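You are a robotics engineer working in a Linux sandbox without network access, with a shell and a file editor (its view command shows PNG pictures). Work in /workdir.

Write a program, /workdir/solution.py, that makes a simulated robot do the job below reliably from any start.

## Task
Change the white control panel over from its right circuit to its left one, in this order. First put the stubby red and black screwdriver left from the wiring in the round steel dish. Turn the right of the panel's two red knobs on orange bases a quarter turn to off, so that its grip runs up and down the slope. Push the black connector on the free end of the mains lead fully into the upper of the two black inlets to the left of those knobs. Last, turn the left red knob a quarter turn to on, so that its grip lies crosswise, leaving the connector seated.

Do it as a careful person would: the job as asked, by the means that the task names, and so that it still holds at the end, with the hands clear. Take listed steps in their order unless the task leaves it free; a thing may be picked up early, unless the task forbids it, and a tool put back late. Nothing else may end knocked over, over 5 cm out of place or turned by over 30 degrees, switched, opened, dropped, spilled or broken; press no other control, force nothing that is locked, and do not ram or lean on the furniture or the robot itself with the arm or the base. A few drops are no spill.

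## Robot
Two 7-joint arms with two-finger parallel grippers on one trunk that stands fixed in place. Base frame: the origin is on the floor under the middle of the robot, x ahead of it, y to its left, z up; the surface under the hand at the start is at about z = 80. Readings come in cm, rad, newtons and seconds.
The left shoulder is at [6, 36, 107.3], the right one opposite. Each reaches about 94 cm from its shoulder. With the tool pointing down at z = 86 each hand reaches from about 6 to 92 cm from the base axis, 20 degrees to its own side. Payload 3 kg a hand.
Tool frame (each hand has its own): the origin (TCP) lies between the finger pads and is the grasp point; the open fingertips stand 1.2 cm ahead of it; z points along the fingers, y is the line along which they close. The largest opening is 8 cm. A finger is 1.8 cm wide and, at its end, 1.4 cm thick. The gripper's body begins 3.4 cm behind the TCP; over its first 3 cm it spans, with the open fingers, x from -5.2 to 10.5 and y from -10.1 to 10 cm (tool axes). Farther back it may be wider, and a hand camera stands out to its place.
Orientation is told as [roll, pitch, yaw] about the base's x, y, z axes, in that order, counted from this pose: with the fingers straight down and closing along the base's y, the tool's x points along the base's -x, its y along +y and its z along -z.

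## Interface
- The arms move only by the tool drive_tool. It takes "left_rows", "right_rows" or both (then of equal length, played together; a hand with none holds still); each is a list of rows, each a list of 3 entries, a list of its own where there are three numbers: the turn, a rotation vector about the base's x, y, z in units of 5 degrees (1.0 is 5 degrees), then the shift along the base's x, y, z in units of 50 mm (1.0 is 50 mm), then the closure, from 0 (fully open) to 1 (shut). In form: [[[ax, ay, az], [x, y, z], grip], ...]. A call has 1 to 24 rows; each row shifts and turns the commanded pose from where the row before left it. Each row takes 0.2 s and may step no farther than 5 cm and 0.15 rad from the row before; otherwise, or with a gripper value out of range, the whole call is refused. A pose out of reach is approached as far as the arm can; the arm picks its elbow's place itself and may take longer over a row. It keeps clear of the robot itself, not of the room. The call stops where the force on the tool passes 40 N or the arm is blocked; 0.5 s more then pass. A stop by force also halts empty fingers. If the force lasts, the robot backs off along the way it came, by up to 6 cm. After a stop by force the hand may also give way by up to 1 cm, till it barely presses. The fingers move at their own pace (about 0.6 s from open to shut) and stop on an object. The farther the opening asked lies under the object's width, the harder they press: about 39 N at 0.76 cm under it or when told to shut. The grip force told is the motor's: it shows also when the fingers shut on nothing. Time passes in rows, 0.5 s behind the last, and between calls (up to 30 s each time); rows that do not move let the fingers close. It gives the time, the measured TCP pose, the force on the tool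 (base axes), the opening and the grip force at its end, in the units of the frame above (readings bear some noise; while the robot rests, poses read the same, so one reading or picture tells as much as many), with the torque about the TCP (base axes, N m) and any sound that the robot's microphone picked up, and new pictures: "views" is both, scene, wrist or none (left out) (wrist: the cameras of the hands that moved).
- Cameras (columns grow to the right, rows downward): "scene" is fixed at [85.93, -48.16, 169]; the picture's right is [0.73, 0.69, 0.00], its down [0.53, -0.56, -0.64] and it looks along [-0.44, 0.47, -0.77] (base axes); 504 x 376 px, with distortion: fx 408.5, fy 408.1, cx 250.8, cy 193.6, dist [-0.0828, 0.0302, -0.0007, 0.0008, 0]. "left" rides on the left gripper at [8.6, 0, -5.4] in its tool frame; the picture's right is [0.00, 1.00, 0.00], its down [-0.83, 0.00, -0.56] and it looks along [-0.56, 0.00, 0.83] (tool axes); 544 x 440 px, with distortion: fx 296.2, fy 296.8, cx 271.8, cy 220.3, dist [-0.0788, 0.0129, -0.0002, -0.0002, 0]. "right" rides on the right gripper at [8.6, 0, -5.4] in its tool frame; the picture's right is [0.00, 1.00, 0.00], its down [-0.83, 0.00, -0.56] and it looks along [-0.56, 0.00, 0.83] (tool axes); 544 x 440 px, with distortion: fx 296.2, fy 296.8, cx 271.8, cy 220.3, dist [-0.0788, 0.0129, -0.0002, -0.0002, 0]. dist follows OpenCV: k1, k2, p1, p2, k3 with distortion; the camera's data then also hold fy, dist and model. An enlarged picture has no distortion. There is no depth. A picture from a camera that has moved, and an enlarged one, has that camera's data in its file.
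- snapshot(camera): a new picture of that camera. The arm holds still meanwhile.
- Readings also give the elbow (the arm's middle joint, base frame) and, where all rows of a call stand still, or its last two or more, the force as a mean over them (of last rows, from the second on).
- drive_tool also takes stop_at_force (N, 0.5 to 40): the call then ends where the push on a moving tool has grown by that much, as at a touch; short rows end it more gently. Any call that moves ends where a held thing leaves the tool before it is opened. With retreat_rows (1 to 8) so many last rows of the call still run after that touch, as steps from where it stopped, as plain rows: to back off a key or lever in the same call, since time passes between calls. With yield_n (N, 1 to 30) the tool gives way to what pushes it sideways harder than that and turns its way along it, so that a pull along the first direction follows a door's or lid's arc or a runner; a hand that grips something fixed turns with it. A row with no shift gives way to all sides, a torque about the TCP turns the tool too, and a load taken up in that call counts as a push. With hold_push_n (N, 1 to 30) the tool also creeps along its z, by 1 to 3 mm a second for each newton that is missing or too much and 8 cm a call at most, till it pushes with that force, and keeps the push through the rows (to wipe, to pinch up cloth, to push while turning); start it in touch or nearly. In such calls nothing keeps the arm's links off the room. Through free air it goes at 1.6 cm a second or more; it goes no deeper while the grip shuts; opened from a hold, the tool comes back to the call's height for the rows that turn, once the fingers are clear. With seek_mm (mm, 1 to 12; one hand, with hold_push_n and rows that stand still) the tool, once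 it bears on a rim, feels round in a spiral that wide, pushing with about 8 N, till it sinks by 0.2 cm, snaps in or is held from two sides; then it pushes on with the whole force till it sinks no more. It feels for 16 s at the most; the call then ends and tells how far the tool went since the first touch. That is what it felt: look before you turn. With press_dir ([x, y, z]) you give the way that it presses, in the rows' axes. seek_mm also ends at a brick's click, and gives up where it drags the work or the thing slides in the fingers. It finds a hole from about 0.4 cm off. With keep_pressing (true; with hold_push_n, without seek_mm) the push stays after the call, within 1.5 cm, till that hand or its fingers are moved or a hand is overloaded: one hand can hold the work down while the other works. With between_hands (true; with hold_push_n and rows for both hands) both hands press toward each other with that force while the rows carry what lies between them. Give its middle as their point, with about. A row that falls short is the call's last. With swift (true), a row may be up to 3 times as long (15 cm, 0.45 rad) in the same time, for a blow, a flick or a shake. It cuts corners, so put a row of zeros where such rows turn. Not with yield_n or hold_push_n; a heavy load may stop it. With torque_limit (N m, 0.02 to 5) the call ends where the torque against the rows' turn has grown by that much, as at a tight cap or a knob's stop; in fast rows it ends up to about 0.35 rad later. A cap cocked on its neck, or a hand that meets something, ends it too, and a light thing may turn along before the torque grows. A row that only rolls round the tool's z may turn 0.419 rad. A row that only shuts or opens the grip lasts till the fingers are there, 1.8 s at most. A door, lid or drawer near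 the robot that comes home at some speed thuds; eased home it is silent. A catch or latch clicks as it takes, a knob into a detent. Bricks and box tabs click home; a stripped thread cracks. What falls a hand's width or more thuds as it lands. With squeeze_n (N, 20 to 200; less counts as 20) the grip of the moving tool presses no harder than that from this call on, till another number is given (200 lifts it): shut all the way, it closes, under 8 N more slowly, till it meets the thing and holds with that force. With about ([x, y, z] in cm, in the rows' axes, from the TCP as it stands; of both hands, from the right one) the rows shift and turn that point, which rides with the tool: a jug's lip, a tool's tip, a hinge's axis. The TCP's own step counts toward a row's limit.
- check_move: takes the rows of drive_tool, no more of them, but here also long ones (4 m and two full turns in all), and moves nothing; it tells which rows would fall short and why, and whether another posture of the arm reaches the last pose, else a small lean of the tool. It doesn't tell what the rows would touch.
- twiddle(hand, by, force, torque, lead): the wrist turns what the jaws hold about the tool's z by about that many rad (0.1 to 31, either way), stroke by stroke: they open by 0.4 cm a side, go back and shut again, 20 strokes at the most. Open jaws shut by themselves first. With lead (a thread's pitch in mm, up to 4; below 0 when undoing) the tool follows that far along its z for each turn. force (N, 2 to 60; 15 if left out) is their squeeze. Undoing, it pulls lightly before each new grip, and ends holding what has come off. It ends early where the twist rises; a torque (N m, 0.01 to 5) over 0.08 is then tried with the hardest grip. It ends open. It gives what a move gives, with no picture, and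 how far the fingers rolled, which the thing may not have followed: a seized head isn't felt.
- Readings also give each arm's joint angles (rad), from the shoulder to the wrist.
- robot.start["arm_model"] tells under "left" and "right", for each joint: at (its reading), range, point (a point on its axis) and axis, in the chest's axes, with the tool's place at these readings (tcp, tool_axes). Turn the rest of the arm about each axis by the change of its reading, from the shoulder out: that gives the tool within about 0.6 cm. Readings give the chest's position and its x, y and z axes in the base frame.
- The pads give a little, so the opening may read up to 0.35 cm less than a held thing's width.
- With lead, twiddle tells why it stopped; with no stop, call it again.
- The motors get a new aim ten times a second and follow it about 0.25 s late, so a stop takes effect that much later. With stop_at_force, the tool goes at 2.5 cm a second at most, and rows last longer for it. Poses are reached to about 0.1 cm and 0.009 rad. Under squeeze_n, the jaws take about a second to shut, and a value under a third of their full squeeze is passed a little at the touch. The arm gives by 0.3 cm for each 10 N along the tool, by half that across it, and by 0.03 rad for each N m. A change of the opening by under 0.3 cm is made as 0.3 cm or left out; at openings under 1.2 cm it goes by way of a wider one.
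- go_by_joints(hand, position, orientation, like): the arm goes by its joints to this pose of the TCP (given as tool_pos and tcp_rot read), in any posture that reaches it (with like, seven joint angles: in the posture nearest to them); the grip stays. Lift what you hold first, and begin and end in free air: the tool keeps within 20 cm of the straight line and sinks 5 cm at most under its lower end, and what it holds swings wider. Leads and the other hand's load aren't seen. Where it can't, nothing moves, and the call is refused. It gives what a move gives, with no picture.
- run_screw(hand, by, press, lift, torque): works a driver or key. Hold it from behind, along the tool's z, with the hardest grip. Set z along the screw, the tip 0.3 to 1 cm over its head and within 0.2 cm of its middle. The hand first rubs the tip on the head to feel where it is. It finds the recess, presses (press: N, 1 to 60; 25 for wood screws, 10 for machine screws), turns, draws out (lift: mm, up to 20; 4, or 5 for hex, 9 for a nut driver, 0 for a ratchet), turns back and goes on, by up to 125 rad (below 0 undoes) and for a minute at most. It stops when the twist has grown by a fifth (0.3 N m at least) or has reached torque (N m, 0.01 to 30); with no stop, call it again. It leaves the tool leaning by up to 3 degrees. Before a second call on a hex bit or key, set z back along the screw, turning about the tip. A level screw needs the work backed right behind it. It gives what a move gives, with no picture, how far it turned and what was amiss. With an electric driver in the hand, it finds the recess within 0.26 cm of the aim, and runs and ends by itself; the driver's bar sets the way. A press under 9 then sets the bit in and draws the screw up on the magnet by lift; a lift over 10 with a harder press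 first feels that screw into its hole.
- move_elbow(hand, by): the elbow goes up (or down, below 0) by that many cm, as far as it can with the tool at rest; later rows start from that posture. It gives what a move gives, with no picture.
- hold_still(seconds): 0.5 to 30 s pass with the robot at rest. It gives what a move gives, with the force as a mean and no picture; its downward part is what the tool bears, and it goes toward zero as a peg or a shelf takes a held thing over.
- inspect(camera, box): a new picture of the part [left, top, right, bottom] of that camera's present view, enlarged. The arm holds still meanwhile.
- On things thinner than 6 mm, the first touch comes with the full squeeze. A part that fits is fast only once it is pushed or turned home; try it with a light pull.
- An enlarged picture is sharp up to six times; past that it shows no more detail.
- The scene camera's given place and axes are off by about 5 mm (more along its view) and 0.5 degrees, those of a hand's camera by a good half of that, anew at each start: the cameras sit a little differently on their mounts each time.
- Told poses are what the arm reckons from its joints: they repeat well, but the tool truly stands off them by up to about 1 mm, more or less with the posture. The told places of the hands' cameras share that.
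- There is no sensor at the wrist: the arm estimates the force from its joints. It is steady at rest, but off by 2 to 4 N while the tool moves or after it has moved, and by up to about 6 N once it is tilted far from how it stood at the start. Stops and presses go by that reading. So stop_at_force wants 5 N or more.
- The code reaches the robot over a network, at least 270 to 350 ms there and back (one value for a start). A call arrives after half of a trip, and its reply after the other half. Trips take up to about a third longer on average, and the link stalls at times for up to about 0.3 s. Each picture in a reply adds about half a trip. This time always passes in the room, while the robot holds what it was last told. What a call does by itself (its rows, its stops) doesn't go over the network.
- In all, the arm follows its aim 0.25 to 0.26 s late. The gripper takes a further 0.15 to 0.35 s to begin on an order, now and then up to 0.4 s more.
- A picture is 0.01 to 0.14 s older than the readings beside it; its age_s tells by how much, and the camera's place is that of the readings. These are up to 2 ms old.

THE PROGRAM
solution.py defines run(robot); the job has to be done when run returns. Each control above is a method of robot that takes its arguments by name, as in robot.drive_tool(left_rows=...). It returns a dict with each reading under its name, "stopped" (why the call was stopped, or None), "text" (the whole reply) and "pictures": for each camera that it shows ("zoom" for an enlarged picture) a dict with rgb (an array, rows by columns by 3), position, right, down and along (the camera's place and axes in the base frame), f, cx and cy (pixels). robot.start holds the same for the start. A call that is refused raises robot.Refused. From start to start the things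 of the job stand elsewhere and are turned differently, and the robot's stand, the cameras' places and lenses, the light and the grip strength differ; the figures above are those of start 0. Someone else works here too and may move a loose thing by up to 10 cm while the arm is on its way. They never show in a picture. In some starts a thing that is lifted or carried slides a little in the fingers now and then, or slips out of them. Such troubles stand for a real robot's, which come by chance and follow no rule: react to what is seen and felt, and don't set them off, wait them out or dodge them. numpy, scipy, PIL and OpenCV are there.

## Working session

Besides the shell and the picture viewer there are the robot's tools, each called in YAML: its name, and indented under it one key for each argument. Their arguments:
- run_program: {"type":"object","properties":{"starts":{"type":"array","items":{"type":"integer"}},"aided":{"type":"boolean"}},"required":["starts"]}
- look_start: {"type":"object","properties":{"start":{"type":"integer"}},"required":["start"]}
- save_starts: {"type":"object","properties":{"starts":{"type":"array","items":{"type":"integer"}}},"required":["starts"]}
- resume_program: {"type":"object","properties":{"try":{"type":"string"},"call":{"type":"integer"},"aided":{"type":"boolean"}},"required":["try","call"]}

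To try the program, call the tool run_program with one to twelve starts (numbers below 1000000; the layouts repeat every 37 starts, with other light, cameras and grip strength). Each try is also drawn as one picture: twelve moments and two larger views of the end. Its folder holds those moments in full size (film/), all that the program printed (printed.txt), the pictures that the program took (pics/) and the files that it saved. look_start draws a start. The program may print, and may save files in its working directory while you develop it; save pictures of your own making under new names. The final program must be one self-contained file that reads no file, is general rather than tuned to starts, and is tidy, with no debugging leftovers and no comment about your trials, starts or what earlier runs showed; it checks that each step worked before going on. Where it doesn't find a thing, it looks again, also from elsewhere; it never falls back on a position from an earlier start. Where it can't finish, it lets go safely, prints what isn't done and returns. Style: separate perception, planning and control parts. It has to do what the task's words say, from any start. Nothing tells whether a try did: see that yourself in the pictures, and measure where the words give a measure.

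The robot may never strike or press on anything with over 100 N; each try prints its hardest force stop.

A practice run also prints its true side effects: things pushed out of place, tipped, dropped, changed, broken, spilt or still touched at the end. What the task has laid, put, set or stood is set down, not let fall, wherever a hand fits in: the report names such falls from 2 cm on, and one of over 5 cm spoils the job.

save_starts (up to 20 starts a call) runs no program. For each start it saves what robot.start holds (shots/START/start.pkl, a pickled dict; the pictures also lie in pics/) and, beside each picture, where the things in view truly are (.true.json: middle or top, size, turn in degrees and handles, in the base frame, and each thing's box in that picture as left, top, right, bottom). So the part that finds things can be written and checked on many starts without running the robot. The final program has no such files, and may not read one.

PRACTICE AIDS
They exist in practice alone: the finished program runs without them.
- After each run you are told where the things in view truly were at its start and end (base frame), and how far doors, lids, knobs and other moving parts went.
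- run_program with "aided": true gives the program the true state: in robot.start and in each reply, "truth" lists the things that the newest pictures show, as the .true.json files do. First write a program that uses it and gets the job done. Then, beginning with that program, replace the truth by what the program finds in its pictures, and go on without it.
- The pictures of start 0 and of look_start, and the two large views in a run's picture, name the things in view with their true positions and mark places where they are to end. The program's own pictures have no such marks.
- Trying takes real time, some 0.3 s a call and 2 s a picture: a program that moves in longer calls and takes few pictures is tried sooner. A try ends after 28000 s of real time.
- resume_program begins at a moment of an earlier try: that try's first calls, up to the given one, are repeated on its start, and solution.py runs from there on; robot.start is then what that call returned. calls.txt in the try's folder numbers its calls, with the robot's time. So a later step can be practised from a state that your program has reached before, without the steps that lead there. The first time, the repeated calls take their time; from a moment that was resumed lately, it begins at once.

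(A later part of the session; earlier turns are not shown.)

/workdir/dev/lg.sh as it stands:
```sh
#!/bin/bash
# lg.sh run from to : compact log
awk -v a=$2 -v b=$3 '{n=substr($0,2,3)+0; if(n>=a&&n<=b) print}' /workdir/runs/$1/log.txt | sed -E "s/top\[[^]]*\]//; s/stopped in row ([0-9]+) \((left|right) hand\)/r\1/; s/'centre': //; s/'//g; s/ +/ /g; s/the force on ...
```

run_program:
  starts: [38,39,41,43,45,46,47,48,49,50,52,54]
  aided: true

```text
start 38: the program ran to its end; ended at 233 s after 119 calls; force stops 0; side effects: none; picture: runs/023_start38/film.png
truly, at the start (base frame, cm): stubby screwdriver middle [24.5, -7.7, 81.6], turned 26.0 degrees; steel parts dish middle [40.3, -28.1, 82.1], turned -153.0 degrees; right isolator knob middle [74.1, -17.6, 100.6], turned to 90.0 degrees (shut 0.0, open 90.0); mains lead connector middle [47.8, 29.4, 81.0], turned 0.0 degrees; upper power inlet middle [77.4, 0.1, 99.6], turned -90.0 degrees; left isolator knob middle [74.0, -9.3, 100.6], turned to 0.0 degrees (shut 0.0, open 90.0); first selector knob middle [80.0, 8.6, 105.3], turned to 0.0 degrees (shut 0.0, open 45.0); first breaker switch middle [85.2, 9.4, 109.5], turned to -0.0 degrees (shut 0.0, open 76.0); second breaker switch middle [85.2, 7.6, 109.5], turned to -0.0 degrees (shut 0.0, open 76.0); third breaker switch middle [85.2, 5.8, 109.5], turned to -0.0 degrees (shut 0.0, open 76.0); fourth breaker switch middle [85.2, 4.0, 109.5], turned to -0.0 degrees (shut 0.0, open 76.0); second selector knob middle [80.0, 1.9, 105.3], turned to 0.0 degrees (shut 0.0, open 45.0); seventh breaker switch middle [85.2, -1.4, 109.5], turned to -0.0 degrees (shut 0.0, open 76.0); fifth selector knob middle [80.0, -18.2, 105.3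], turned to 0.0 degrees (shut 0.0, open 45.0); eighth breaker switch middle [85.2, -3.2, 109.5], turned to -0.0 degrees (shut 0.0, open 76.0); third selector knob middle [80.0, -4.8, 105.3], turned to 0.0 degrees (shut 0.0, open 45.0)
truly, at the end (base frame, cm): stubby screwdriver middle [40.1, -28.1, 83.0], turned 29.0 degrees; steel parts dish middle [40.3, -28.1, 82.1], turned -153.0 degrees; right isolator knob middle [74.1, -17.6, 100.6], turned to -0.0 degrees (shut 0.0, open 90.0); mains lead connector middle [75.5, 0.1, 101.5], turned -90.0 degrees; upper power inlet middle [77.4, 0.1, 99.6], turned -90.0 degrees; left isolator knob middle [74.0, -9.3, 100.5], turned to 90.0 degrees (shut 0.0, open 90.0)
truly, parts that move: right isolator knob turns from 0 (shut) to 90 (open) degrees: 90 at the start, -0 to 90 on the way, -0 at the end; left isolator knob turns from 0 (shut) to 90 (open) degrees: 0 at the start, 0 to 90 on the way, 90 at the end; first selector knob turns from 0 (shut) to 45 (open) degrees: 0 at the start, 0 to 0 on the way, 0 at the end; first breaker switch turns from 0 (shut) to 76 (open) degrees: -0 at the start, -0 to -0 on the way, -0 at the end; second breaker switch turns from 0 (shut) to 76 (open) degrees: -0 at the start, -0 to -0 on the way, -0 at the end; third breaker switch turns from 0 (shut) to 76 (open) degrees: -0 at the start, -0 to -0 on the way, -0 at the end; fourth breaker switch turns from 0 (shut) to 76 (open) degrees: -0 at the start, -0 to -0 on the way, -0 at the end; second selector knob turns from 0 (shut) to 45 (open) degrees: 0 at the start, 0 to 0 on the way, 0 at the end
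Setback: go_by_joints was refused: it found no way there; nothing moved
The job is done.
calls 118 clock 233.1 real 470

start 39: the program ran to its end; ended at 204 s after 110 calls; force stops 1, the hardest at 40 N; side effects: none; picture: runs/023_start39/film.png
truly, at the start (base frame, cm): stubby screwdriver middle [40.8, 5.5, 81.6], turned -71.0 degrees; steel parts dish middle [34.4, -21.5, 82.1], turned -27.0 degrees; right isolator knob middle [79.1, -12.6, 100.6], turned to 90.0 degrees (shut 0.0, open 90.0); mains lead connector middle [52.8, 34.4, 81.0], turned 0.0 degrees; upper power inlet middle [82.4, 5.1, 99.6], turned -90.0 degrees; left isolator knob middle [79.0, -4.3, 100.6], turned to 0.0 degrees (shut 0.0, open 90.0); fifth selector knob middle [85.0, -13.2, 105.3], turned to 0.0 degrees (shut 0.0, open 45.0); fourth selector knob middle [85.0, -6.5, 105.3], turned to 0.0 degrees (shut 0.0, open 45.0); earth leakage switch middle [90.2, -7.5, 109.5], turned to -0.0 degrees (shut 0.0, open 76.0); supply changeover knob middle [81.0, -22.1, 90.5], turned to -45.0 degrees (shut -45.0, open 45.0); first selector knob middle [85.0, 13.6, 105.3], turned to 0.0 degrees (shut 0.0, open 45.0); twelfth breaker switch middle [90.2, -5.4, 109.5], turned to -0.0 degrees (shut 0.0, open 76.0); orange earth leakage test button middle [92.8, -7.4, 111.6], slid to -0.0 (shut 0.0, open 0.2); steel armature plate middle [73.6, -5.1, 92.0], turned -90.0 degrees; first breaker switch middle [90.2, 14.4, 109.5], turned to -0.0 degrees (shut 0.0, open 76.0); eleventh breaker switch middle [90.2, -3.6, 109.5], turned to -0.0 degrees (shut 0.0, open 76.0)
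truly, at the end (base frame, cm): stubby screwdriver middle [33.2, -20.1, 82.8], turned -66.0 degrees; steel parts dish middle [34.4, -21.5, 82.1], turned -27.0 degrees; right isolator knob middle [79.1, -12.6, 100.6], turned to 0.0 degrees (shut 0.0, open 90.0); mains lead connector middle [80.5, 5.1, 101.5], turned -90.0 degrees; upper power inlet middle [82.4, 5.1, 99.6], turned -90.0 degrees; left isolator knob middle [79.0, -4.3, 100.5], turned to 89.5 degrees (shut 0.0, open 90.0)
truly, parts that move: right isolator knob turns from 0 (shut) to 90 (open) degrees: 90 at the start, -0 to 90 on the way, 0 at the end; left isolator knob turns from 0 (shut) to 90 (open) degrees: 0 at the start, 0 to 90 on the way, 89.5 at the end; fifth selector knob turns from 0 (shut) to 45 (open) degrees: 0 at the start, 0 to 0 on the way, 0 at the end; fourth selector knob turns from 0 (shut) to 45 (open) degrees: 0 at the start, 0 to 0 on the way, 0 at the end; earth leakage switch turns from 0 (shut) to 76 (open) degrees: -0 at the start, -0 to -0 on the way, -0 at the end; supply changeover knob turns from -45 (shut) to 45 (open) degrees: -45 at the start, -45 to -45 on the way, -45 at the end; first selector knob turns from 0 (shut) to 45 (open) degrees: 0 at the start, 0 to 0 on the way, 0 at the end; twelfth breaker switch turns from 0 (shut) to 76 (open) degrees: -0 at the start, -0 to -0 on the way, -0 at the end
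Setback: what the left hand held slipped out
The job is done.
calls 110 clock 204.0 real 413

start 41: the program ran to its end; ended at 140 s after 71 calls; force stops 0; side effects: none; picture: runs/023_start41/film.png
truly, at the start (base frame, cm): stubby screwdriver middle [39.6, 10.9, 81.6], turned -82.0 degrees; steel parts dish middle [49.0, -19.1, 82.1], turned -144.0 degrees; right isolator knob middle [84.1, -7.6, 100.6], turned to 90.0 degrees (shut 0.0, open 90.0); mains lead connector middle [57.8, 39.4, 81.0], turned 0.0 degrees; upper power inlet middle [87.4, 10.1, 99.6], turned -90.0 degrees; left isolator knob middle [84.0, 0.7, 100.6], turned to 0.0 degrees (shut 0.0, open 90.0); fifth selector knob middle [90.0, -8.2, 105.3], turned to 0.0 degrees (shut 0.0, open 45.0); fourth selector knob middle [90.0, -1.5, 105.3], turned to 0.0 degrees (shut 0.0, open 45.0); steel armature plate middle [78.6, -0.1, 92.0], turned -90.0 degrees; third selector knob middle [90.0, 5.2, 105.3], turned to 0.0 degrees (shut 0.0, open 45.0); earth leakage switch middle [95.2, -2.5, 109.5], turned to -0.0 degrees (shut 0.0, open 76.0); twelfth breaker switch middle [95.2, -0.4, 109.5], turned to -0.0 degrees (shut 0.0, open 76.0); eleventh breaker switch middle [95.2, 1.4, 109.5], turned to -0.0 degrees (shut 0.0, open 76.0); supply changeover knob middle [86.0, -17.1, 90.5], turned to -45.0 degrees (shut -45.0, open 45.0)
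truly, at the end (base frame, cm): stubby screwdriver middle [49.1, -19.0, 83.0], turned -111.0 degrees; steel parts dish middle [49.0, -19.1, 82.1], turned -144.0 degrees; right isolator knob middle [84.1, -7.6, 100.6], turned to 90.0 degrees (shut 0.0, open 90.0); mains lead connector middle [57.8, 39.4, 81.0], turned 0.0 degrees; upper power inlet middle [87.4, 10.1, 99.6], turned -90.0 degrees; left isolator knob middle [84.0, 0.7, 100.6], turned to 0.0 degrees (shut 0.0, open 90.0)
truly, parts that move: right isolator knob turns from 0 (shut) to 90 (open) degrees: 90 at the start, 90 to 90 on the way, 90 at the end; left isolator knob turns from 0 (shut) to 90 (open) degrees: 0 at the start, 0 to 0 on the way, 0 at the end; fifth selector knob turns from 0 (shut) to 45 (open) degrees: 0 at the start, 0 to 0 on the way, 0 at the end; fourth selector knob turns from 0 (shut) to 45 (open) degrees: 0 at the start, 0 to 0 on the way, 0 at the end; third selector knob turns from 0 (shut) to 45 (open) degrees: 0 at the start, 0 to 0 on the way, 0 at the end; earth leakage switch turns from 0 (shut) to 76 (open) degrees: -0 at the start, -0 to -0 on the way, -0 at the end; twelfth breaker switch turns from 0 (shut) to 76 (open) degrees: -0 at the start, -0 to -0 on the way, -0 at the end; eleventh breaker switch turns from 0 (shut) to 76 (open) degrees: -0 at the start, -0 to -0 on the way, -0 at the end
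Setback: the panel was not seen
Setback: the panel was not seen
Setback: the panel was not seen
Setback: the panel was not seen
Setback: the panel was not seen
Setback: the panel was not seen
Setback: the panel was not seen
Setback: the panel was not seen
Not done: turn the right knob off; plug the connector into the upper inlet; turn the left knob on
calls 71 clock 140.3 real 196

start 43: the program ran to its end; ended at 241 s after 120 calls; force stops 0; side effects: none; picture: runs/023_start43/film.png
truly, at the start (base frame, cm): stubby screwdriver middle [45.3, -2.0, 81.6], turned -127.0 degrees; steel parts dish middle [42.9, -16.5, 82.1], turned 96.0 degrees; right isolator knob middle [79.1, -17.6, 100.6], turned to 90.0 degrees (shut 0.0, open 90.0); mains lead connector middle [52.8, 29.4, 81.0], turned 0.0 degrees; upper power inlet middle [82.4, 0.1, 99.6], turned -90.0 degrees; left isolator knob middle [79.0, -9.3, 100.6], turned to 0.0 degrees (shut 0.0, open 90.0); first selector knob middle [85.0, 8.6, 105.3], turned to 0.0 degrees (shut 0.0, open 45.0); first breaker switch middle [90.2, 9.4, 109.5], turned to -0.0 degrees (shut 0.0, open 76.0); second breaker switch middle [90.2, 7.6, 109.5], turned to -0.0 degrees (shut 0.0, open 76.0); second selector knob middle [85.0, 1.9, 105.3], turned to 0.0 degrees (shut 0.0, open 45.0); fourth breaker switch middle [90.2, 4.0, 109.5], turned to -0.0 degrees (shut 0.0, open 76.0); fifth breaker switch middle [90.2, 2.2, 109.5], turned to -0.0 degrees (shut 0.0, open 76.0); sixth breaker switch middle [90.2, 0.4, 109.5], turned to -0.0 degrees (shut 0.0, open 76.0); seventh breaker switch middle [90.2, -1.4, 109.5], turned to -0.0 degrees (shut 0.0, open 76.0); third selector knob middle [85.0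, -4.8, 105.3], turned to 0.0 degrees (shut 0.0, open 45.0); fifth selector knob middle [85.0, -18.2, 105.3], turned to 0.0 degrees (shut 0.0, open 45.0)
truly, at the end (base frame, cm): stubby screwdriver middle [42.9, -16.8, 83.0], turned -128.0 degrees; steel parts dish middle [42.9, -16.5, 82.1], turned 96.0 degrees; right isolator knob middle [79.1, -17.6, 100.6], turned to -0.0 degrees (shut 0.0, open 90.0); mains lead connector middle [80.5, 0.1, 101.5], turned -89.0 degrees; upper power inlet middle [82.4, 0.1, 99.6], turned -90.0 degrees; left isolator knob middle [79.0, -9.3, 100.5], turned to 90.0 degrees (shut 0.0, open 90.0)
truly, parts that move: right isolator knob turns from 0 (shut) to 90 (open) degrees: 90 at the start, -0 to 90 on the way, -0 at the end; left isolator knob turns from 0 (shut) to 90 (open) degrees: 0 at the start, 0 to 90 on the way, 90 at the end; first selector knob turns from 0 (shut) to 45 (open) degrees: 0 at the start, 0 to 0 on the way, 0 at the end; first breaker switch turns from 0 (shut) to 76 (open) degrees: -0 at the start, -0 to -0 on the way, -0 at the end; second breaker switch turns from 0 (shut) to 76 (open) degrees: -0 at the start, -0 to -0 on the way, -0 at the end; second selector knob turns from 0 (shut) to 45 (open) degrees: 0 at the start, 0 to 0 on the way, 0 at the end; fourth breaker switch turns from 0 (shut) to 76 (open) degrees: -0 at the start, -0 to -0 on the way, -0 at the end; fifth breaker switch turns from 0 (shut) to 76 (open) degrees: -0 at the start, -0 to -0 on the way, -0 at the end
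The job is done.
calls 120 clock 241.3 real 461

start 45: the program ran to its end; ended at 341 s after 164 calls; force stops 0; side effects: none; picture: runs/023_start45/film.png
truly, at the start (base frame, cm): stubby screwdriver middle [32.7, -5.5, 81.6], turned -133.0 degrees; steel parts dish middle [30.5, -23.2, 82.1], turned -68.0 degrees; right isolator knob middle [74.1, -17.6, 100.6], turned to 90.0 degrees (shut 0.0, open 90.0); mains lead connector middle [47.8, 29.4, 81.0], turned 0.0 degrees; upper power inlet middle [77.4, 0.1, 99.6], turned -90.0 degrees; left isolator knob middle [74.0, -9.3, 100.6], turned to 0.0 degrees (shut 0.0, open 90.0); first selector knob middle [80.0, 8.6, 105.3], turned to 0.0 degrees (shut 0.0, open 45.0); first breaker switch middle [85.2, 9.4, 109.5], turned to -0.0 degrees (shut 0.0, open 76.0); second breaker switch middle [85.2, 7.6, 109.5], turned to -0.0 degrees (shut 0.0, open 76.0); second selector knob middle [80.0, 1.9, 105.3], turned to 0.0 degrees (shut 0.0, open 45.0); third breaker switch middle [85.2, 5.8, 109.5], turned to -0.0 degrees (shut 0.0, open 76.0); fifth selector knob middle [80.0, -18.2, 105.3], turned to 0.0 degrees (shut 0.0, open 45.0); fourth breaker switch middle [85.2, 4.0, 109.5], turned to -0.0 degrees (shut 0.0, open 76.0); fifth breaker switch middle [85.2, 2.2, 109.5], turned to -0.0 degrees (shut 0.0, open 76.0); sixth breaker switch middle [85.2, 0.4, 109.5], turned to -0.0 degrees (shut 0.0, open 76.0); seventh breaker switch middle [85.2, -1.4, 109.5], turned to -0.0 degrees (shut 0.0, open 76.0)
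truly, at the end (base frame, cm): stubby screwdriver middle [30.5, -23.4, 83.0], turned -135.0 degrees; steel parts dish middle [30.5, -23.2, 82.1], turned -68.0 degrees; right isolator knob middle [74.1, -17.6, 100.6], turned to 0.2 degrees (shut 0.0, open 90.0); mains lead connector middle [75.5, 0.1, 101.5], turned -90.0 degrees; upper power inlet middle [77.4, 0.1, 99.6], turned -90.0 degrees; left isolator knob middle [74.0, -9.3, 100.5], turned to 89.9 degrees (shut 0.0, open 90.0)
truly, parts that move: right isolator knob turns from 0 (shut) to 90 (open) degrees: 90 at the start, -0 to 90 on the way, 0.2 at the end; left isolator knob turns from 0 (shut) to 90 (open) degrees: 0 at the start, 0 to 90 on the way, 89.9 at the end; first selector knob turns from 0 (shut) to 45 (open) degrees: 0 at the start, 0 to 0 on the way, 0 at the end; first breaker switch turns from 0 (shut) to 76 (open) degrees: -0 at the start, -0 to -0 on the way, -0 at the end; second breaker switch turns from 0 (shut) to 76 (open) degrees: -0 at the start, -0 to -0 on the way, -0 at the end; second selector knob turns from 0 (shut) to 45 (open) degrees: 0 at the start, 0 to 0 on the way, 0 at the end; third breaker switch turns from 0 (shut) to 76 (open) degrees: -0 at the start, -0 to -0 on the way, -0 at the end; fifth selector knob turns from 0 (shut) to 45 (open) degrees: 0 at the start, 0 to 0 on the way, 0 at the end
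Setback: the screwdriver was not seen
Setback: the screwdriver was not seen
Setback: the screwdriver was not seen
Setback: the screwdriver was not seen
The job is done.
calls 164 clock 341.3 real 597

start 46: the program ran to its end; ended at 255 s after 132 calls; force stops 0; side effects: none; picture: runs/023_start46/film.png
truly, at the start (base frame, cm): stubby screwdriver middle [41.3, -1.4, 81.6], turned -110.0 degrees; steel parts dish middle [34.0, -24.6, 82.1], turned -164.0 degrees; right isolator knob middle [79.1, -12.6, 100.6], turned to 90.0 degrees (shut 0.0, open 90.0); mains lead connector middle [52.8, 34.4, 81.0], turned 0.0 degrees; upper power inlet middle [82.4, 5.1, 99.6], turned -90.0 degrees; left isolator knob middle [79.0, -4.3, 100.6], turned to 0.0 degrees (shut 0.0, open 90.0); first selector knob middle [85.0, 13.6, 105.3], turned to 0.0 degrees (shut 0.0, open 45.0); first breaker switch middle [90.2, 14.4, 109.5], turned to -0.0 degrees (shut 0.0, open 76.0); second breaker switch middle [90.2, 12.6, 109.5], turned to -0.0 degrees (shut 0.0, open 76.0); third breaker switch middle [90.2, 10.8, 109.5], turned to -0.0 degrees (shut 0.0, open 76.0); second selector knob middle [85.0, 6.9, 105.3], turned to 0.0 degrees (shut 0.0, open 45.0); fifth selector knob middle [85.0, -13.2, 105.3], turned to 0.0 degrees (shut 0.0, open 45.0); fourth breaker switch middle [90.2, 9.0, 109.5], turned to -0.0 degrees (shut 0.0, open 76.0); fifth breaker switch middle [90.2, 7.2, 109.5], turned to -0.0 degrees (shut 0.0, open 76.0); fourth selector knob middle [85.0, -6.5, 105.3], turned to 0.0 degrees (shut 0.0, open 45.0); sixth breaker switch middle [90.2, 5.4, 109.5], turned to -0.0 degrees (shut 0.0, open 76.0)
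truly, at the end (base frame, cm): stubby screwdriver middle [33.7, -24.3, 83.0], turned -124.0 degrees; steel parts dish middle [34.0, -24.6, 82.1], turned -164.0 degrees; right isolator knob middle [79.1, -12.6, 100.6], turned to -0.0 degrees (shut 0.0, open 90.0); mains lead connector middle [80.5, 5.1, 101.5], turned -90.0 degrees; upper power inlet middle [82.4, 5.1, 99.6], turned -90.0 degrees; left isolator knob middle [79.0, -4.3, 100.5], turned to 90.0 degrees (shut 0.0, open 90.0)
truly, parts that move: right isolator knob turns from 0 (shut) to 90 (open) degrees: 90 at the start, -0 to 90 on the way, -0 at the end; left isolator knob turns from 0 (shut) to 90 (open) degrees: 0 at the start, 0 to 90 on the way, 90 at the end; first selector knob turns from 0 (shut) to 45 (open) degrees: 0 at the start, 0 to 0 on the way, 0 at the end; first breaker switch turns from 0 (shut) to 76 (open) degrees: -0 at the start, -0 to -0 on the way, -0 at the end; second breaker switch turns from 0 (shut) to 76 (open) degrees: -0 at the start, -0 to -0 on the way, -0 at the end; third breaker switch turns from 0 (shut) to 76 (open) degrees: -0 at the start, -0 to -0 on the way, -0 at the end; second selector knob turns from 0 (shut) to 45 (open) degrees: 0 at the start, 0 to 0 on the way, 0 at the end; fifth selector knob turns from 0 (shut) to 45 (open) degrees: 0 at the start, 0 to 0 on the way, 0 at the end
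Setback: what the left hand held slipped out
Setback: go_by_joints was refused: it found no way there; nothing moved
The job is done.
calls 131 clock 255.2 real 478

start 47: the program ran to its end; ended at 231 s after 118 calls; force stops 1, the hardest at 40 N; side effects: none; picture: runs/023_start47/film.png
truly, at the start (base frame, cm): stubby screwdriver middle [44.0, 0.9, 81.6], turned -173.0 degrees; steel parts dish middle [31.9, -22.6, 82.1], turned 54.0 degrees; right isolator knob middle [79.1, -12.6, 100.6], turned to 90.0 degrees (shut 0.0, open 90.0); mains lead connector middle [52.8, 34.4, 81.0], turned 0.0 degrees; upper power inlet middle [82.4, 5.1, 99.6], turned -90.0 degrees; left isolator knob middle [79.0, -4.3, 100.6], turned to 0.0 degrees (shut 0.0, open 90.0); first selector knob middle [85.0, 13.6, 105.3], turned to 0.0 degrees (shut 0.0, open 45.0); second selector knob middle [85.0, 6.9, 105.3], turned to 0.0 degrees (shut 0.0, open 45.0); first breaker switch middle [90.2, 14.4, 109.5], turned to -0.0 degrees (shut 0.0, open 76.0); second breaker switch middle [90.2, 12.6, 109.5], turned to -0.0 degrees (shut 0.0, open 76.0); third breaker switch middle [90.2, 10.8, 109.5], turned to -0.0 degrees (shut 0.0, open 76.0); fourth breaker switch middle [90.2, 9.0, 109.5], turned to -0.0 degrees (shut 0.0, open 76.0); fifth breaker switch middle [90.2, 7.2, 109.5], turned to -0.0 degrees (shut 0.0, open 76.0); third selector knob middle [85.0, 0.2, 105.3], turned to 0.0 degrees (shut 0.0, open 45.0); sixth breaker switch middle [90.2, 5.4, 109.5], turned to -0.0 degrees (shut 0.0, open 76.0); seventh breaker switch middle [90.2, 3.6, 109.5], turned to -0.0 degrees (shut 0.0, open 76.0)
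truly, at the end (base frame, cm): stubby screwdriver middle [32.0, -22.5, 83.0], turned -169.0 degrees; steel parts dish middle [31.9, -22.6, 82.1], turned 54.0 degrees; right isolator knob middle [79.1, -12.6, 100.6], turned to 0.1 degrees (shut 0.0, open 90.0); mains lead connector middle [80.5, 5.1, 101.5], turned -90.0 degrees; upper power inlet middle [82.4, 5.1, 99.6], turned -90.0 degrees; left isolator knob middle [79.0, -4.3, 100.5], turned to 90.0 degrees (shut 0.0, open 90.0)
truly, parts that move: right isolator knob turns from 0 (shut) to 90 (open) degrees: 90 at the start, -0 to 90 on the way, 0.1 at the end; left isolator knob turns from 0 (shut) to 90 (open) degrees: 0 at the start, 0 to 90 on the way, 90 at the end; first selector knob turns from 0 (shut) to 45 (open) degrees: 0 at the start, 0 to 0 on the way, 0 at the end; second selector knob turns from 0 (shut) to 45 (open) degrees: 0 at the start, 0 to 0 on the way, 0 at the end; first breaker switch turns from 0 (shut) to 76 (open) degrees: -0 at the start, -0 to -0 on the way, -0 at the end; second breaker switch turns from 0 (shut) to 76 (open) degrees: -0 at the start, -0 to -0 on the way, -0 at the end; third breaker switch turns from 0 (shut) to 76 (open) degrees: -0 at the start, -0 to -0 on the way, -0 at the end; fourth breaker switch turns from 0 (shut) to 76 (open) degrees: -0 at the start, -0 to -0 on the way, -0 at the end
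Setback: the screwdriver has moved
The job is done.
calls 118 clock 230.8 real 442

start 48: the program ran to its end; ended at 218 s after 110 calls; force stops 0; side effects: none; picture: runs/023_start48/film.png
truly, at the start (base frame, cm): stubby screwdriver middle [46.8, 5.9, 81.6], turned 59.0 degrees; steel parts dish middle [32.6, -18.5, 82.1], turned 60.0 degrees; right isolator knob middle [79.1, -22.6, 100.6], turned to 90.0 degrees (shut 0.0, open 90.0); mains lead connector middle [52.8, 24.4, 81.0], turned 0.0 degrees; upper power inlet middle [82.4, -4.9, 99.6], turned -90.0 degrees; left isolator knob middle [79.0, -14.3, 100.6], turned to 0.0 degrees (shut 0.0, open 90.0); first selector knob middle [85.0, 3.6, 105.3], turned to 0.0 degrees (shut 0.0, open 45.0); first breaker switch middle [90.2, 4.4, 109.5], turned to -0.0 degrees (shut 0.0, open 76.0); second breaker switch middle [90.2, 2.6, 109.5], turned to -0.0 degrees (shut 0.0, open 76.0); third breaker switch middle [90.2, 0.8, 109.5], turned to -0.0 degrees (shut 0.0, open 76.0); second selector knob middle [85.0, -3.1, 105.3], turned to 0.0 degrees (shut 0.0, open 45.0); fourth breaker switch middle [90.2, -1.0, 109.5], turned to -0.0 degrees (shut 0.0, open 76.0); fifth breaker switch middle [90.2, -2.8, 109.5], turned to -0.0 degrees (shut 0.0, open 76.0); sixth breaker switch middle [90.2, -4.6, 109.5], turned to -0.0 degrees (shut 0.0, open 76.0); seventh breaker switch middle [90.2, -6.4, 109.5], turned to -0.0 degrees (shut 0.0, open 76.0); third selector knob middle [85.0, -9.8, 105.3], turned to 0.0 degrees (shut 0.0, open 45.0)
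truly, at the end (base frame, cm): stubby screwdriver middle [32.5, -18.3, 83.0], turned 60.0 degrees; steel parts dish middle [32.6, -18.5, 82.1], turned 60.0 degrees; right isolator knob middle [79.1, -22.6, 100.6], turned to 0.3 degrees (shut 0.0, open 90.0); mains lead connector middle [80.5, -4.9, 101.5], turned -90.0 degrees; upper power inlet middle [82.4, -4.9, 99.6], turned -90.0 degrees; left isolator knob middle [79.0, -14.3, 100.5], turned to 89.5 degrees (shut 0.0, open 90.0)
truly, parts that move: right isolator knob turns from 0 (shut) to 90 (open) degrees: 90 at the start, -0 to 90 on the way, 0.3 at the end; left isolator knob turns from 0 (shut) to 90 (open) degrees: 0 at the start, 0 to 90 on the way, 89.5 at the end; first selector knob turns from 0 (shut) to 45 (open) degrees: 0 at the start, 0 to 0 on the way, 0 at the end; first breaker switch turns from 0 (shut) to 76 (open) degrees: -0 at the start, -0 to -0 on the way, -0 at the end; second breaker switch turns from 0 (shut) to 76 (open) degrees: -0 at the start, -0 to -0 on the way, -0 at the end; third breaker switch turns from 0 (shut) to 76 (open) degrees: -0 at the start, -0 to -0 on the way, -0 at the end; second selector knob turns from 0 (shut) to 45 (open) degrees: 0 at the start, 0 to 0 on the way, 0 at the end; fourth breaker switch turns from 0 (shut) to 76 (open) degrees: -0 at the start, -0 to -0 on the way, -0 at the end
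The job is done.
calls 110 clock 217.8 real 421

start 49: the program ran to its end; ended at 259 s after 127 calls; force stops 0; side effects: none; picture: runs/023_start49/film.png
truly, at the start (base frame, cm): stubby screwdriver middle [32.3, -2.0, 81.6], turned 89.0 degrees; steel parts dish middle [35.2, -26.6, 82.1], turned -151.0 degrees; right isolator knob middle [79.1, -12.6, 100.6], turned to 90.0 degrees (shut 0.0, open 90.0); mains lead connector middle [52.8, 34.4, 81.0], turned 0.0 degrees; upper power inlet middle [82.4, 5.1, 99.6], turned -90.0 degrees; left isolator knob middle [79.0, -4.3, 100.6], turned to 0.0 degrees (shut 0.0, open 90.0); first selector knob middle [85.0, 13.6, 105.3], turned to 0.0 degrees (shut 0.0, open 45.0); first breaker switch middle [90.2, 14.4, 109.5], turned to -0.0 degrees (shut 0.0, open 76.0); second breaker switch middle [90.2, 12.6, 109.5], turned to -0.0 degrees (shut 0.0, open 76.0); third breaker switch middle [90.2, 10.8, 109.5], turned to -0.0 degrees (shut 0.0, open 76.0); second selector knob middle [85.0, 6.9, 105.3], turned to 0.0 degrees (shut 0.0, open 45.0); fourth breaker switch middle [90.2, 9.0, 109.5], turned to -0.0 degrees (shut 0.0, open 76.0); fifth breaker switch middle [90.2, 7.2, 109.5], turned to -0.0 degrees (shut 0.0, open 76.0); sixth breaker switch middle [90.2, 5.4, 109.5], turned to -0.0 degrees (shut 0.0, open 76.0); seventh breaker switch middle [90.2, 3.6, 109.5], turned to -0.0 degrees (shut 0.0, open 76.0); third selector knob middle [85.0, 0.2, 105.3], turned to 0.0 degrees (shut 0.0, open 45.0)
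truly, at the end (base frame, cm): stubby screwdriver middle [35.1, -26.7, 83.0], turned 95.0 degrees; steel parts dish middle [35.2, -26.6, 82.1], turned -151.0 degrees; right isolator knob middle [79.1, -12.6, 100.6], turned to 1.0 degrees (shut 0.0, open 90.0); mains lead connector middle [80.5, 5.1, 101.5], turned -91.0 degrees; upper power inlet middle [82.4, 5.1, 99.6], turned -90.0 degrees; left isolator knob middle [79.0, -4.3, 100.5], turned to 89.7 degrees (shut 0.0, open 90.0)
truly, parts that move: right isolator knob turns from 0 (shut) to 90 (open) degrees: 90 at the start, -0 to 90 on the way, 1 at the end; left isolator knob turns from 0 (shut) to 90 (open) degrees: 0 at the start, 0 to 90 on the way, 89.7 at the end; first selector knob turns from 0 (shut) to 45 (open) degrees: 0 at the start, 0 to 0 on the way, 0 at the end; first breaker switch turns from 0 (shut) to 76 (open) degrees: -0 at the start, -0 to -0 on the way, -0 at the end; second breaker switch turns from 0 (shut) to 76 (open) degrees: -0 at the start, -0 to -0 on the way, -0 at the end; third breaker switch turns from 0 (shut) to 76 (open) degrees: -0 at the start, -0 to -0 on the way, -0 at the end; second selector knob turns from 0 (shut) to 45 (open) degrees: 0 at the start, 0 to 0 on the way, 0 at the end; fourth breaker switch turns from 0 (shut) to 76 (open) degrees: -0 at the start, -0 to -0 on the way, -0 at the end
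Setback: the screwdriver has moved
Setback: the screwdriver has moved
The job is done.
calls 127 clock 259.1 real 490

start 50: the program ran to its end; ended at 256 s after 129 calls; force stops 0; side effects: none; picture: runs/023_start50/film.png
truly, at the start (base frame, cm): stubby screwdriver middle [32.5, 6.2, 81.6], turned -54.0 degrees; steel parts dish middle [41.9, -15.8, 82.1], turned -104.0 degrees; right isolator knob middle [79.1, -12.6, 100.6], turned to 90.0 degrees (shut 0.0, open 90.0); mains lead connector middle [52.8, 34.4, 81.0], turned 0.0 degrees; upper power inlet middle [82.4, 5.1, 99.6], turned -90.0 degrees; left isolator knob middle [79.0, -4.3, 100.6], turned to 0.0 degrees (shut 0.0, open 90.0); fifth selector knob middle [85.0, -13.2, 105.3], turned to 0.0 degrees (shut 0.0, open 45.0); first selector knob middle [85.0, 13.6, 105.3], turned to 0.0 degrees (shut 0.0, open 45.0); fourth selector knob middle [85.0, -6.5, 105.3], turned to 0.0 degrees (shut 0.0, open 45.0); steel armature plate middle [73.6, -5.1, 92.0], turned -90.0 degrees; first breaker switch middle [90.2, 14.4, 109.5], turned to -0.0 degrees (shut 0.0, open 76.0); second selector knob middle [85.0, 6.9, 105.3], turned to 0.0 degrees (shut 0.0, open 45.0); third selector knob middle [85.0, 0.2, 105.3], turned to 0.0 degrees (shut 0.0, open 45.0); second breaker switch middle [90.2, 12.6, 109.5], turned to -0.0 degrees (shut 0.0, open 76.0); earth leakage switch middle [90.2, -7.5, 109.5], turned to -0.0 degrees (shut 0.0, open 76.0); third breaker switch middle [90.2, 10.8, 109.5], turned to -0.0 degrees (shut 0.0, open 76.0)
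truly, at the end (base frame, cm): stubby screwdriver middle [41.7, -15.9, 83.0], turned -77.0 degrees; steel parts dish middle [41.9, -15.8, 82.1], turned -104.0 degrees; right isolator knob middle [79.1, -12.6, 100.6], turned to -0.0 degrees (shut 0.0, open 90.0); mains lead connector middle [80.5, 5.1, 101.5], turned -90.0 degrees; upper power inlet middle [82.4, 5.1, 99.6], turned -90.0 degrees; left isolator knob middle [79.0, -4.3, 100.5], turned to 90.0 degrees (shut 0.0, open 90.0)
truly, parts that move: right isolator knob turns from 0 (shut) to 90 (open) degrees: 90 at the start, -0 to 90 on the way, -0 at the end; left isolator knob turns from 0 (shut) to 90 (open) degrees: 0 at the start, 0 to 90 on the way, 90 at the end; fifth selector knob turns from 0 (shut) to 45 (open) degrees: 0 at the start, 0 to 0 on the way, 0 at the end; first selector knob turns from 0 (shut) to 45 (open) degrees: 0 at the start, 0 to 0 on the way, 0 at the end; fourth selector knob turns from 0 (shut) to 45 (open) degrees: 0 at the start, 0 to 0 on the way, 0 at the end; first breaker switch turns from 0 (shut) to 76 (open) degrees: -0 at the start, -0 to -0 on the way, -0 at the end; second selector knob turns from 0 (shut) to 45 (open) degrees: 0 at the start, 0 to 0 on the way, 0 at the end; third selector knob turns from 0 (shut) to 45 (open) degrees: 0 at the start, 0 to 0 on the way, 0 at the end
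Setback: the right fingers closed on 0.0 cm instead of 3.5 cm
The job is done.
calls 129 clock 255.9 real 504

start 52: the program ran to its end; ended at 215 s after 114 calls; force stops 0; side effects: none; picture: runs/023_start52/film.png
truly, at the start (base frame, cm): stubby screwdriver middle [38.2, 16.5, 81.6], turned -118.0 degrees; steel parts dish middle [32.9, -7.1, 82.1], turned -14.0 degrees; right isolator knob middle [79.1, -12.6, 100.6], turned to 90.0 degrees (shut 0.0, open 90.0); mains lead connector middle [52.8, 34.4, 81.0], turned 0.0 degrees; upper power inlet middle [82.4, 5.1, 99.6], turned -90.0 degrees; left isolator knob middle [79.0, -4.3, 100.6], turned to 0.0 degrees (shut 0.0, open 90.0); fifth selector knob middle [85.0, -13.2, 105.3], turned to 0.0 degrees (shut 0.0, open 45.0); fourth selector knob middle [85.0, -6.5, 105.3], turned to 0.0 degrees (shut 0.0, open 45.0); steel armature plate middle [73.6, -5.1, 92.0], turned -90.0 degrees
truly, at the end (base frame, cm): stubby screwdriver middle [32.9, -7.1, 83.0], turned -119.0 degrees; steel parts dish middle [32.9, -7.1, 82.1], turned -14.0 degrees; right isolator knob middle [79.1, -12.6, 100.6], turned to -0.0 degrees (shut 0.0, open 90.0); mains lead connector middle [80.5, 5.1, 101.5], turned -90.0 degrees; upper power inlet middle [82.4, 5.1, 99.6], turned -90.0 degrees; left isolator knob middle [79.0, -4.3, 100.5], turned to 89.8 degrees (shut 0.0, open 90.0)
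truly, parts that move: right isolator knob turns from 0 (shut) to 90 (open) degrees: 90 at the start, -0 to 90 on the way, -0 at the end; left isolator knob turns from 0 (shut) to 90 (open) degrees: 0 at the start, 0 to 90 on the way, 89.8 at the end; fifth selector knob turns from 0 (shut) to 45 (open) degrees: 0 at the start, 0 to 0 on the way, 0 at the end; fourth selector knob turns from 0 (shut) to 45 (open) degrees: 0 at the start, 0 to 0 on the way, 0 at the end; bench socket knob turns from -45 (shut) to 45 (open) degrees: 45 at the start, 45 to 45 on the way, 45 at the end; third selector knob turns from 0 (shut) to 45 (open) degrees: 0 at the start, 0 to 0 on the way, 0 at the end; earth leakage switch turns from 0 (shut) to 76 (open) degrees: -0 at the start, -0 to -0 on the way, -0 at the end; twelfth breaker switch turns from 0 (shut) to 76 (open) degrees: -0 at the start, -0 to -0 on the way, -0 at the end
The job is done.
calls 114 clock 214.9 real 458

start 54: the program ran to its end; ended at 217 s after 113 calls; force stops 0; side effects: none; picture: runs/023_start54/film.png
truly, at the start (base frame, cm): stubby screwdriver middle [40.0, 6.7, 81.6], turned 148.0 degrees; steel parts dish middle [44.5, -13.7, 82.1], turned 175.0 degrees; right isolator knob middle [84.1, -17.6, 100.6], turned to 90.0 degrees (shut 0.0, open 90.0); mains lead connector middle [57.8, 29.4, 81.0], turned 0.0 degrees; upper power inlet middle [87.4, 0.1, 99.6], turned -90.0 degrees; left isolator knob middle [84.0, -9.3, 100.6], turned to 0.0 degrees (shut 0.0, open 90.0)
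truly, at the end (base frame, cm): stubby screwdriver middle [44.5, -13.8, 83.0], turned 145.0 degrees; steel parts dish middle [44.5, -13.7, 82.1], turned 175.0 degrees; mains lead connector middle [85.5, 0.1, 101.5], turned -90.0 degrees; upper power inlet middle [87.4, 0.1, 99.6], turned -90.0 degrees; left isolator knob middle [84.0, -9.3, 100.5], turned to 90.0 degrees (shut 0.0, open 90.0)
truly, parts that move: right isolator knob turns from 0 (shut) to 90 (open) degrees: 90 at the start, -0 to 90 on the way, 0 at the end; left isolator knob turns from 0 (shut) to 90 (open) degrees: 0 at the start, 0 to 90 on the way, 90 at the end; first selector knob turns from 0 (shut) to 45 (open) degrees: 0 at the start, 0 to 0 on the way, 0 at the end; fifth selector knob turns from 0 (shut) to 45 (open) degrees: 0 at the start, 0 to 0 on the way, 0 at the end; fourth selector knob turns from 0 (shut) to 45 (open) degrees: 0 at the start, 0 to 0 on the way, 0 at the end; third selector knob turns from 0 (shut) to 45 (open) degrees: 0 at the start, 0 to 0 on the way, 0 at the end; second selector knob turns from 0 (shut) to 45 (open) degrees: 0 at the start, 0 to 0 on the way, 0 at the end; third breaker switch turns from 0 (shut) to 76 (open) degrees: -0 at the start, -0 to -0 on the way, -0 at the end
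The job is done.
calls 113 clock 217.0 real 432
```

```bash
cd /workdir && grep -n "find_panel\|refine_panel" runs/023_start41/log.txt | sed -E "s/top\[[^]]*\]//; s/ +/ /g" | cut -c1-200 | head -8; echo; dev/lg.sh 023_start45 0 62 170 | grep -v "persist\| drive "; echo; for s in 38 46; do grep -B4 -A6 "refused" runs/023_start$s/log.txt | sed -E "s/top\[[^]]*\]//; s/ +/ /g" | cut -c1-150; echo; done
```

```text
1:[ 0 0.0] find_panel [ 88.75 8.39 100.3 ] h0.4 p-0.0 [[(0.9, 105), (0.6, 106)]] 
33:[ 26 53.1] find_panel None [[(0.11, 314)]] {'centre': [87.4, 10.1, 99.6], 'yaw': -90.0, 'tilt': 44}
40:[ 32 64.5] find_panel None [[(0.12, 313)]] {'centre': [87.4, 10.1, 99.6], 'yaw': -90.0, 'tilt': 44}
47:[ 38 76.4] find_panel None [[(0.13, 313)]] {'centre': [87.4, 10.1, 99.6], 'yaw': -90.0, 'tilt': 44}
54:[ 44 87.6] find_panel None [[(0.11, 316)]] {'centre': [87.4, 10.1, 99.6], 'yaw': -90.0, 'tilt': 44}
61:[ 50 99.2] find_panel None [[(0.1, 315)]] {'centre': [87.4, 10.1, 99.6], 'yaw': -90.0, 'tilt': 44}
68:[ 56 110.8] find_panel None [[(0.1, 313)]] {'centre': [87.4, 10.1, 99.6], 'yaw': -90.0, 'tilt': 44}
75:[ 62 121.9] find_panel None [[(0.11, 315)]] {'centre': [87.4, 10.1, 99.6], 'yaw': -90.0, 'tilt': 44}

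[ 0 0.0] find_panel [ 77.36 -1.57 100.44] h-0.4 p-0.0 [[(0.89, 97), (0.26, 108)]] 
[ 1 2.0] look go_by l [ 37.47 16.71 114.67] F [ 1.7 0. -0.1] T0.24 w 8.0 
[ 2 2.0] find_mount [ 8.38 -0.09 -4.97] h90.0 p0.0 [[(0.87, 236)]] 
[ 2 2.0] find_screwdriver [32.62 -5.32 81.66] h-135.2 p0.0 [[(0.91, 34), (0.55, 33)]] {[32.7, -5.5, 81.6], yaw: -133.0, tilt: 0} err [-0.08 0.18 0.06]
[ 2 2.0] find_dish None [] {[30.5, -23.2, 82.1], yaw: -68.0, tilt: 0}
[ 2 2.0] find_connector [47.7 29.38 81.1 ] h90.4 p0.0 [[(1.0, 32), (1.0, 32)]] {[47.8, 29.4, 81.0], yaw: 0.0, tilt: 90} err [-0.1 -0.02 0.1 ]
[ 3 6.7] look go_by r [ 37.26 -23.22 114.64] F [-0.8 -1.9 0.5] T0.07 w 8.0 
[ 4 6.7] find_mount [ 8.78 -0.11 -5.94] h90.1 p0.1 [[(0.86, 214)]] 
[ 4 6.7] find_dish [ 30.35 -23.31 80. ] h0.0 p-0.0 [] {[30.5, -23.2, 82.1], yaw: -68.0, tilt: 0} err [-0.15 -0.11 -2.1 ]
[ 5 12.1] stow_screwdriver go_by r [ 33.95 -57.02 124.05] F [ 0.6 -1.2 -0.5] T0.24 w 8.0 
[ 6 15.7] stow_screwdriver go_by l [ 34.56 -3.39 101.89] F [0. 0. 1.4] T0.12 w 8.0 
[ 9 19.1] find_screwdriver None [[(0.49, 94), (0.41, 93)]] {[32.7, -5.5, 81.6], yaw: -133.0, tilt: 0}
[ 9 19.1] >>> Setback: the screwdriver was not seen
[ 13 29.2] look go_by r [ 34.4 -23.24 108.69] F [ 0. -0.4 0.9] T0.19 w 8.0 
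[ 14 29.2] find_screwdriver [32.68 -6.24 81.65] h-136.9 p-0.0 [[(0.68, 40), (0.44, 39)]] {[32.7, -5.5, 81.6], yaw: -133.0, tilt: 0} err [-0.02 -0.74 0.05]
[ 14 29.2] find_dish [ 30.5 -23.36 80. ] h0.0 p-0.0 [] {[30.5, -23.2, 82.1], yaw: -68.0, tilt: 0} err [ 0. -0.16 -2.1 ]
[ 14 29.2] screwdriver_is_in False [] {[32.7, -5.5, 81.6], yaw: -133.0, tilt: 0}
[ 15 35.8] stow_screwdriver go_by r [ 34.01 -57.01 124.02] F [ 0.3 -0.2 -0.7] T0.12 w 8.0 
[ 16 38.4] stow_screwdriver go_by l [ 34.71 -4.47 101.85] F [-1.3 1. 0.8] T0.10 w 7.1 
[ 19 42.6] find_screwdriver None [[(0.39, 85), (0.35, 95)]] {[32.7, -5.5, 81.6], yaw: -133.0, tilt: 0}
[ 19 42.6] >>> Setback: the screwdriver was not seen
[ 23 52.5] look go_by r [ 34.48 -23.3 108.71] F [-0.7 -1.5 1. ] T0.22 w 8.0 
[ 24 52.5] find_screwdriver None [[(0.62, 40), (0.46, 39)]] {[32.7, -5.5, 81.6], yaw: -133.0, tilt: 0}
[ 24 52.5] find_dish [ 30.38 -23.43 80. ] h0.0 p-0.0 [] {[30.5, -23.2, 82.1], yaw: -68.0, tilt: 0} err [-0.12 -0.23 -2.1 ]
[ 24 52.5] screwdriver_is_in False [] {[32.7, -5.5, 81.6], yaw: -133.0, tilt: 0}
[ 25 57.1] look go_by l [ 37.57 16.76 114.7 ] F [ 1.3 -0.1 -1.8] T0.30 w 7.1 
[ 27 58.7] find_screwdriver [32.68 -5.36 81.66] h-135.5 p0.0 [[(0.91, 34), (0.51, 35)]] {[32.7, -5.5, 81.6], yaw: -133.0, tilt: 0} err [-0.02 0.14 0.06]
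[ 28 63.5] stow_screwdriver go_by r [ 33.99 -57.05 124. ] F [1.4 0.8 1.1] T0.44 w 8.0 
[ 29 67.0] stow_screwdriver go_by l [ 34.62 -3.49 101.87] F [ 0.3 -1.3 1.4] T0.28 w 8.0 
[ 32 70.5] find_screwdriver None [[(0.44, 93), (0.37, 83)]] {[32.7, -5.5, 81.6], yaw: -133.0, tilt: 0}
[ 32 70.5] >>> Setback: the screwdriver was not seen
[ 36 80.5] look go_by r [ 34.4 -23.39 108.7 ] F [-2.6 -0.9 0.6] T0.32 w 8.0 
[ 37 80.5] find_screwdriver None [[(0.57, 40), (0.46, 39)]] {[32.7, -5.5, 81.6], yaw: -133.0, tilt: 0}
[ 37 80.5] find_dish [ 30.5 -23.31 80. ] h0.0 p-0.0 [] {[30.5, -23.2, 82.1], yaw: -68.0, tilt: 0} err [ 0. -0.11 -2.1 ]
[ 37 80.5] screwdriver_is_in False [] {[32.7, -5.5, 81.6], yaw: -133.0, tilt: 0}
[ 38 84.8] look go_by l [ 37.53 16.77 114.75] F [ 2. -2.2 -1.2] T0.51 w 7.1 
[ 40 86.3] find_screwdriver [32.66 -5.32 81.66] h-135.4 p0.0 [[(0.91, 34), (0.54, 35)]] {[32.7, -5.5, 81.6], yaw: -133.0, tilt: 0} err [-0.04 0.18 0.06]
[ 41 91.9] stow_screwdriver go_by r [ 34. -57.04 123.98] F [ 1. 0.4 -0.4] T0.38 w 8.0 
[ 42 95.4] stow_screwdriver go_by l [ 34.55 -3.35 101.96] F [-0.1 2.3 0.6] T0.21 w 8.0 
[ 45 99.0] find_screwdriver None [[(0.51, 93), (0.36, 84)]] {[32.7, -5.5, 81.6], yaw: -133.0, tilt: 0}
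[ 45 99.0] >>> Setback: the screwdriver was not seen
[ 49 109.2] look go_by r [ 34.53 -23.32 108.67] F [-0.3 -1.7 -0.6] T0.14 w 8.0 
[ 50 109.2] find_screwdriver None [[(0.62, 40), (0.46, 39)]] {[32.7, -5.5, 81.6], yaw: -133.0, tilt: 0}
[ 50 109.2] find_dish [ 30.39 -23.42 80. ] h0.0 p-0.0 [] {[30.5, -23.2, 82.1], yaw: -68.0, tilt: 0} err [-0.11 -0.22 -2.1 ]
[ 50 109.2] screwdriver_is_in False [] {[32.7, -5.5, 81.6], yaw: -133.0, tilt: 0}
[ 51 113.1] look go_by l [ 37.67 16.6 114.71] F [-1. -0.1 -0.8] T0.09 w 7.1 
[ 53 114.7] find_screwdriver [32.68 -5.34 81.66] h-135.3 p0.1 [[(0.94, 34), (0.61, 33)]] {[32.7, -5.5, 81.6], yaw: -133.0, tilt: 0} err [-0.02 0.16 0.06]
[ 54 119.5] stow_screwdriver go_by r [ 33.99 -57.04 124. ] F [-0.6 -0.1 -0.3] T0.26 w 8.0 
[ 55 123.0] stow_screwdriver go_by l [ 34.6 -3.5 101.89] F [0.1 0.1 0.5] T0.21 w 8.0 
[ 58 126.7] find_screwdriver [32.66 -5.4 81.66] h-133.1 p0.2 [[(0.86, 81), (0.43, 94)]] {[32.7, -5.5, 81.6], yaw: -133.0, tilt: 0} err [-0.04 0.1 0.06]

[ 17 33.7] lay_in_dish drive l [ 37.78 -29.36 86.82] F [ 0.2 -0.3 0.5] T0.08 w 3.5 
[ 18 37.5] lay_in_dish drive l stop_at_force=8 [ 37.79 -29.39 83.31] F [-0.4 0.1 0.6] T0.16 w 3.5 STOP stopped in row 14 (left hand): the force on the
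[ 19 38.9] lay_in_dish drive l [ 37.79 -29.39 83.3 ] F [-0.7 0.4 0.5] T0.17 w 5.02 
[ 20 41.7] lay_in_dish drive l [ 37.75 -29.33 97.29] F [-0.1 -1.5 0. ] T0.24 w 5.02 
[ 20 41.7] >>> Setback: go_by_joints was refused: it found no way there; nothing moved
[ 21 43.7] persist drive l [ 37.76 -29.33 97.27] F [-0.3 -1.7 0.3] T0.27 w 6.5 
[ 22 45.5] persist drive l [ 37.77 -29.39 103.23] F [-0.3 -0.2 -1.1] T0.10 w 6.5 
[ 23 49.5] persist go_by l [ 34.1 56.99 123.97] F [2. 0.5 1.5] T0.31 w 6.5 
[ 24 52.3] look go_by r [ 44.12 -28.13 108.73] F [0. 0.4 0.4] T0.09 w 7.99 
[ 25 52.3] find_screwdriver [ 40.23 -28.09 81.66] h28.5 p0.0 [[(0.85, 39), (0.79, 39)]] {'centre': [40.1, -28.1, 83.0], 'yaw': 29.0, 'tilt': 0} err [ 
[ 25 52.3] find_dish [ 40.55 -28.07 80. ] h0.0 p-0.0 [] {'centre': [40.3, -28.1, 82.1], 'yaw': -153.0, 'tilt': 0} err [ 0.25 0.03 -2.1 ]

[106 207.8] refine_panel [ 81.72 5.12 100.19] h0.1 p0.0 [[(0.82, 391)]] {'centre': [82.4, 5.1, 99.6], 'yaw': -90.0, 'tilt': 44} err [ 0.05 0.02 -0.16]
[106 207.8] find_plugged_connector [ 80.55 5.12 101.47] h0.1 p46.3 [[(0.93, 75), (0.92, 76)]] {'centre': [80.5, 5.1, 101.5], 'yaw': -90.0, 'tilt': 44}
[107 211.5] turn_knob drive r [ 73.87 -12.1 117.15] F [-3.7 -2.1 -1.8] T0.56 w 8.01 
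[108 214.9] turn_knob go_by r [ 34.03 -56.99 123.96] F [-0.6 0.4 -0.8] T0.26 w 8.01 
[108 214.9] >>> Setback: go_by_joints was refused: it found no way there; nothing moved
[109 219.1] turn_knob go_by r [ 66.98 -6.27 113.03] F [-2.4 -1.6 -1.1] T0.54 w 8.01 
[110 221.3] turn_knob drive r [ 66.98 -6.3 113.03] F [-2.8 -1.1 -1.3] T0.52 w 1.82 
[111 221.3] find_panel [ 81.61 5.08 100.28] h0.1 p-0.0 [[(0.88, 428), (0.88, 429)]] {'centre': [82.4, 5.1, 99.6], 'yaw': -90.0, 'tilt': 44} err [-0.06
[112 221.3] refine_panel [ 81.54 5.09 100.41] h0.2 p-0.0 [[(0.85, 644)]] {'centre': [82.4, 5.1, 99.6], 'yaw': -90.0, 'tilt': 44} err [-0.13 -0. 0.05]
[112 221.3] knob_angle -0.9844055 [] 
[113 224.6] turn_knob drive r [ 73.03 -5.24 106.78] F [-2.8 -1. -0.8] T0.49 w 1.82 
```

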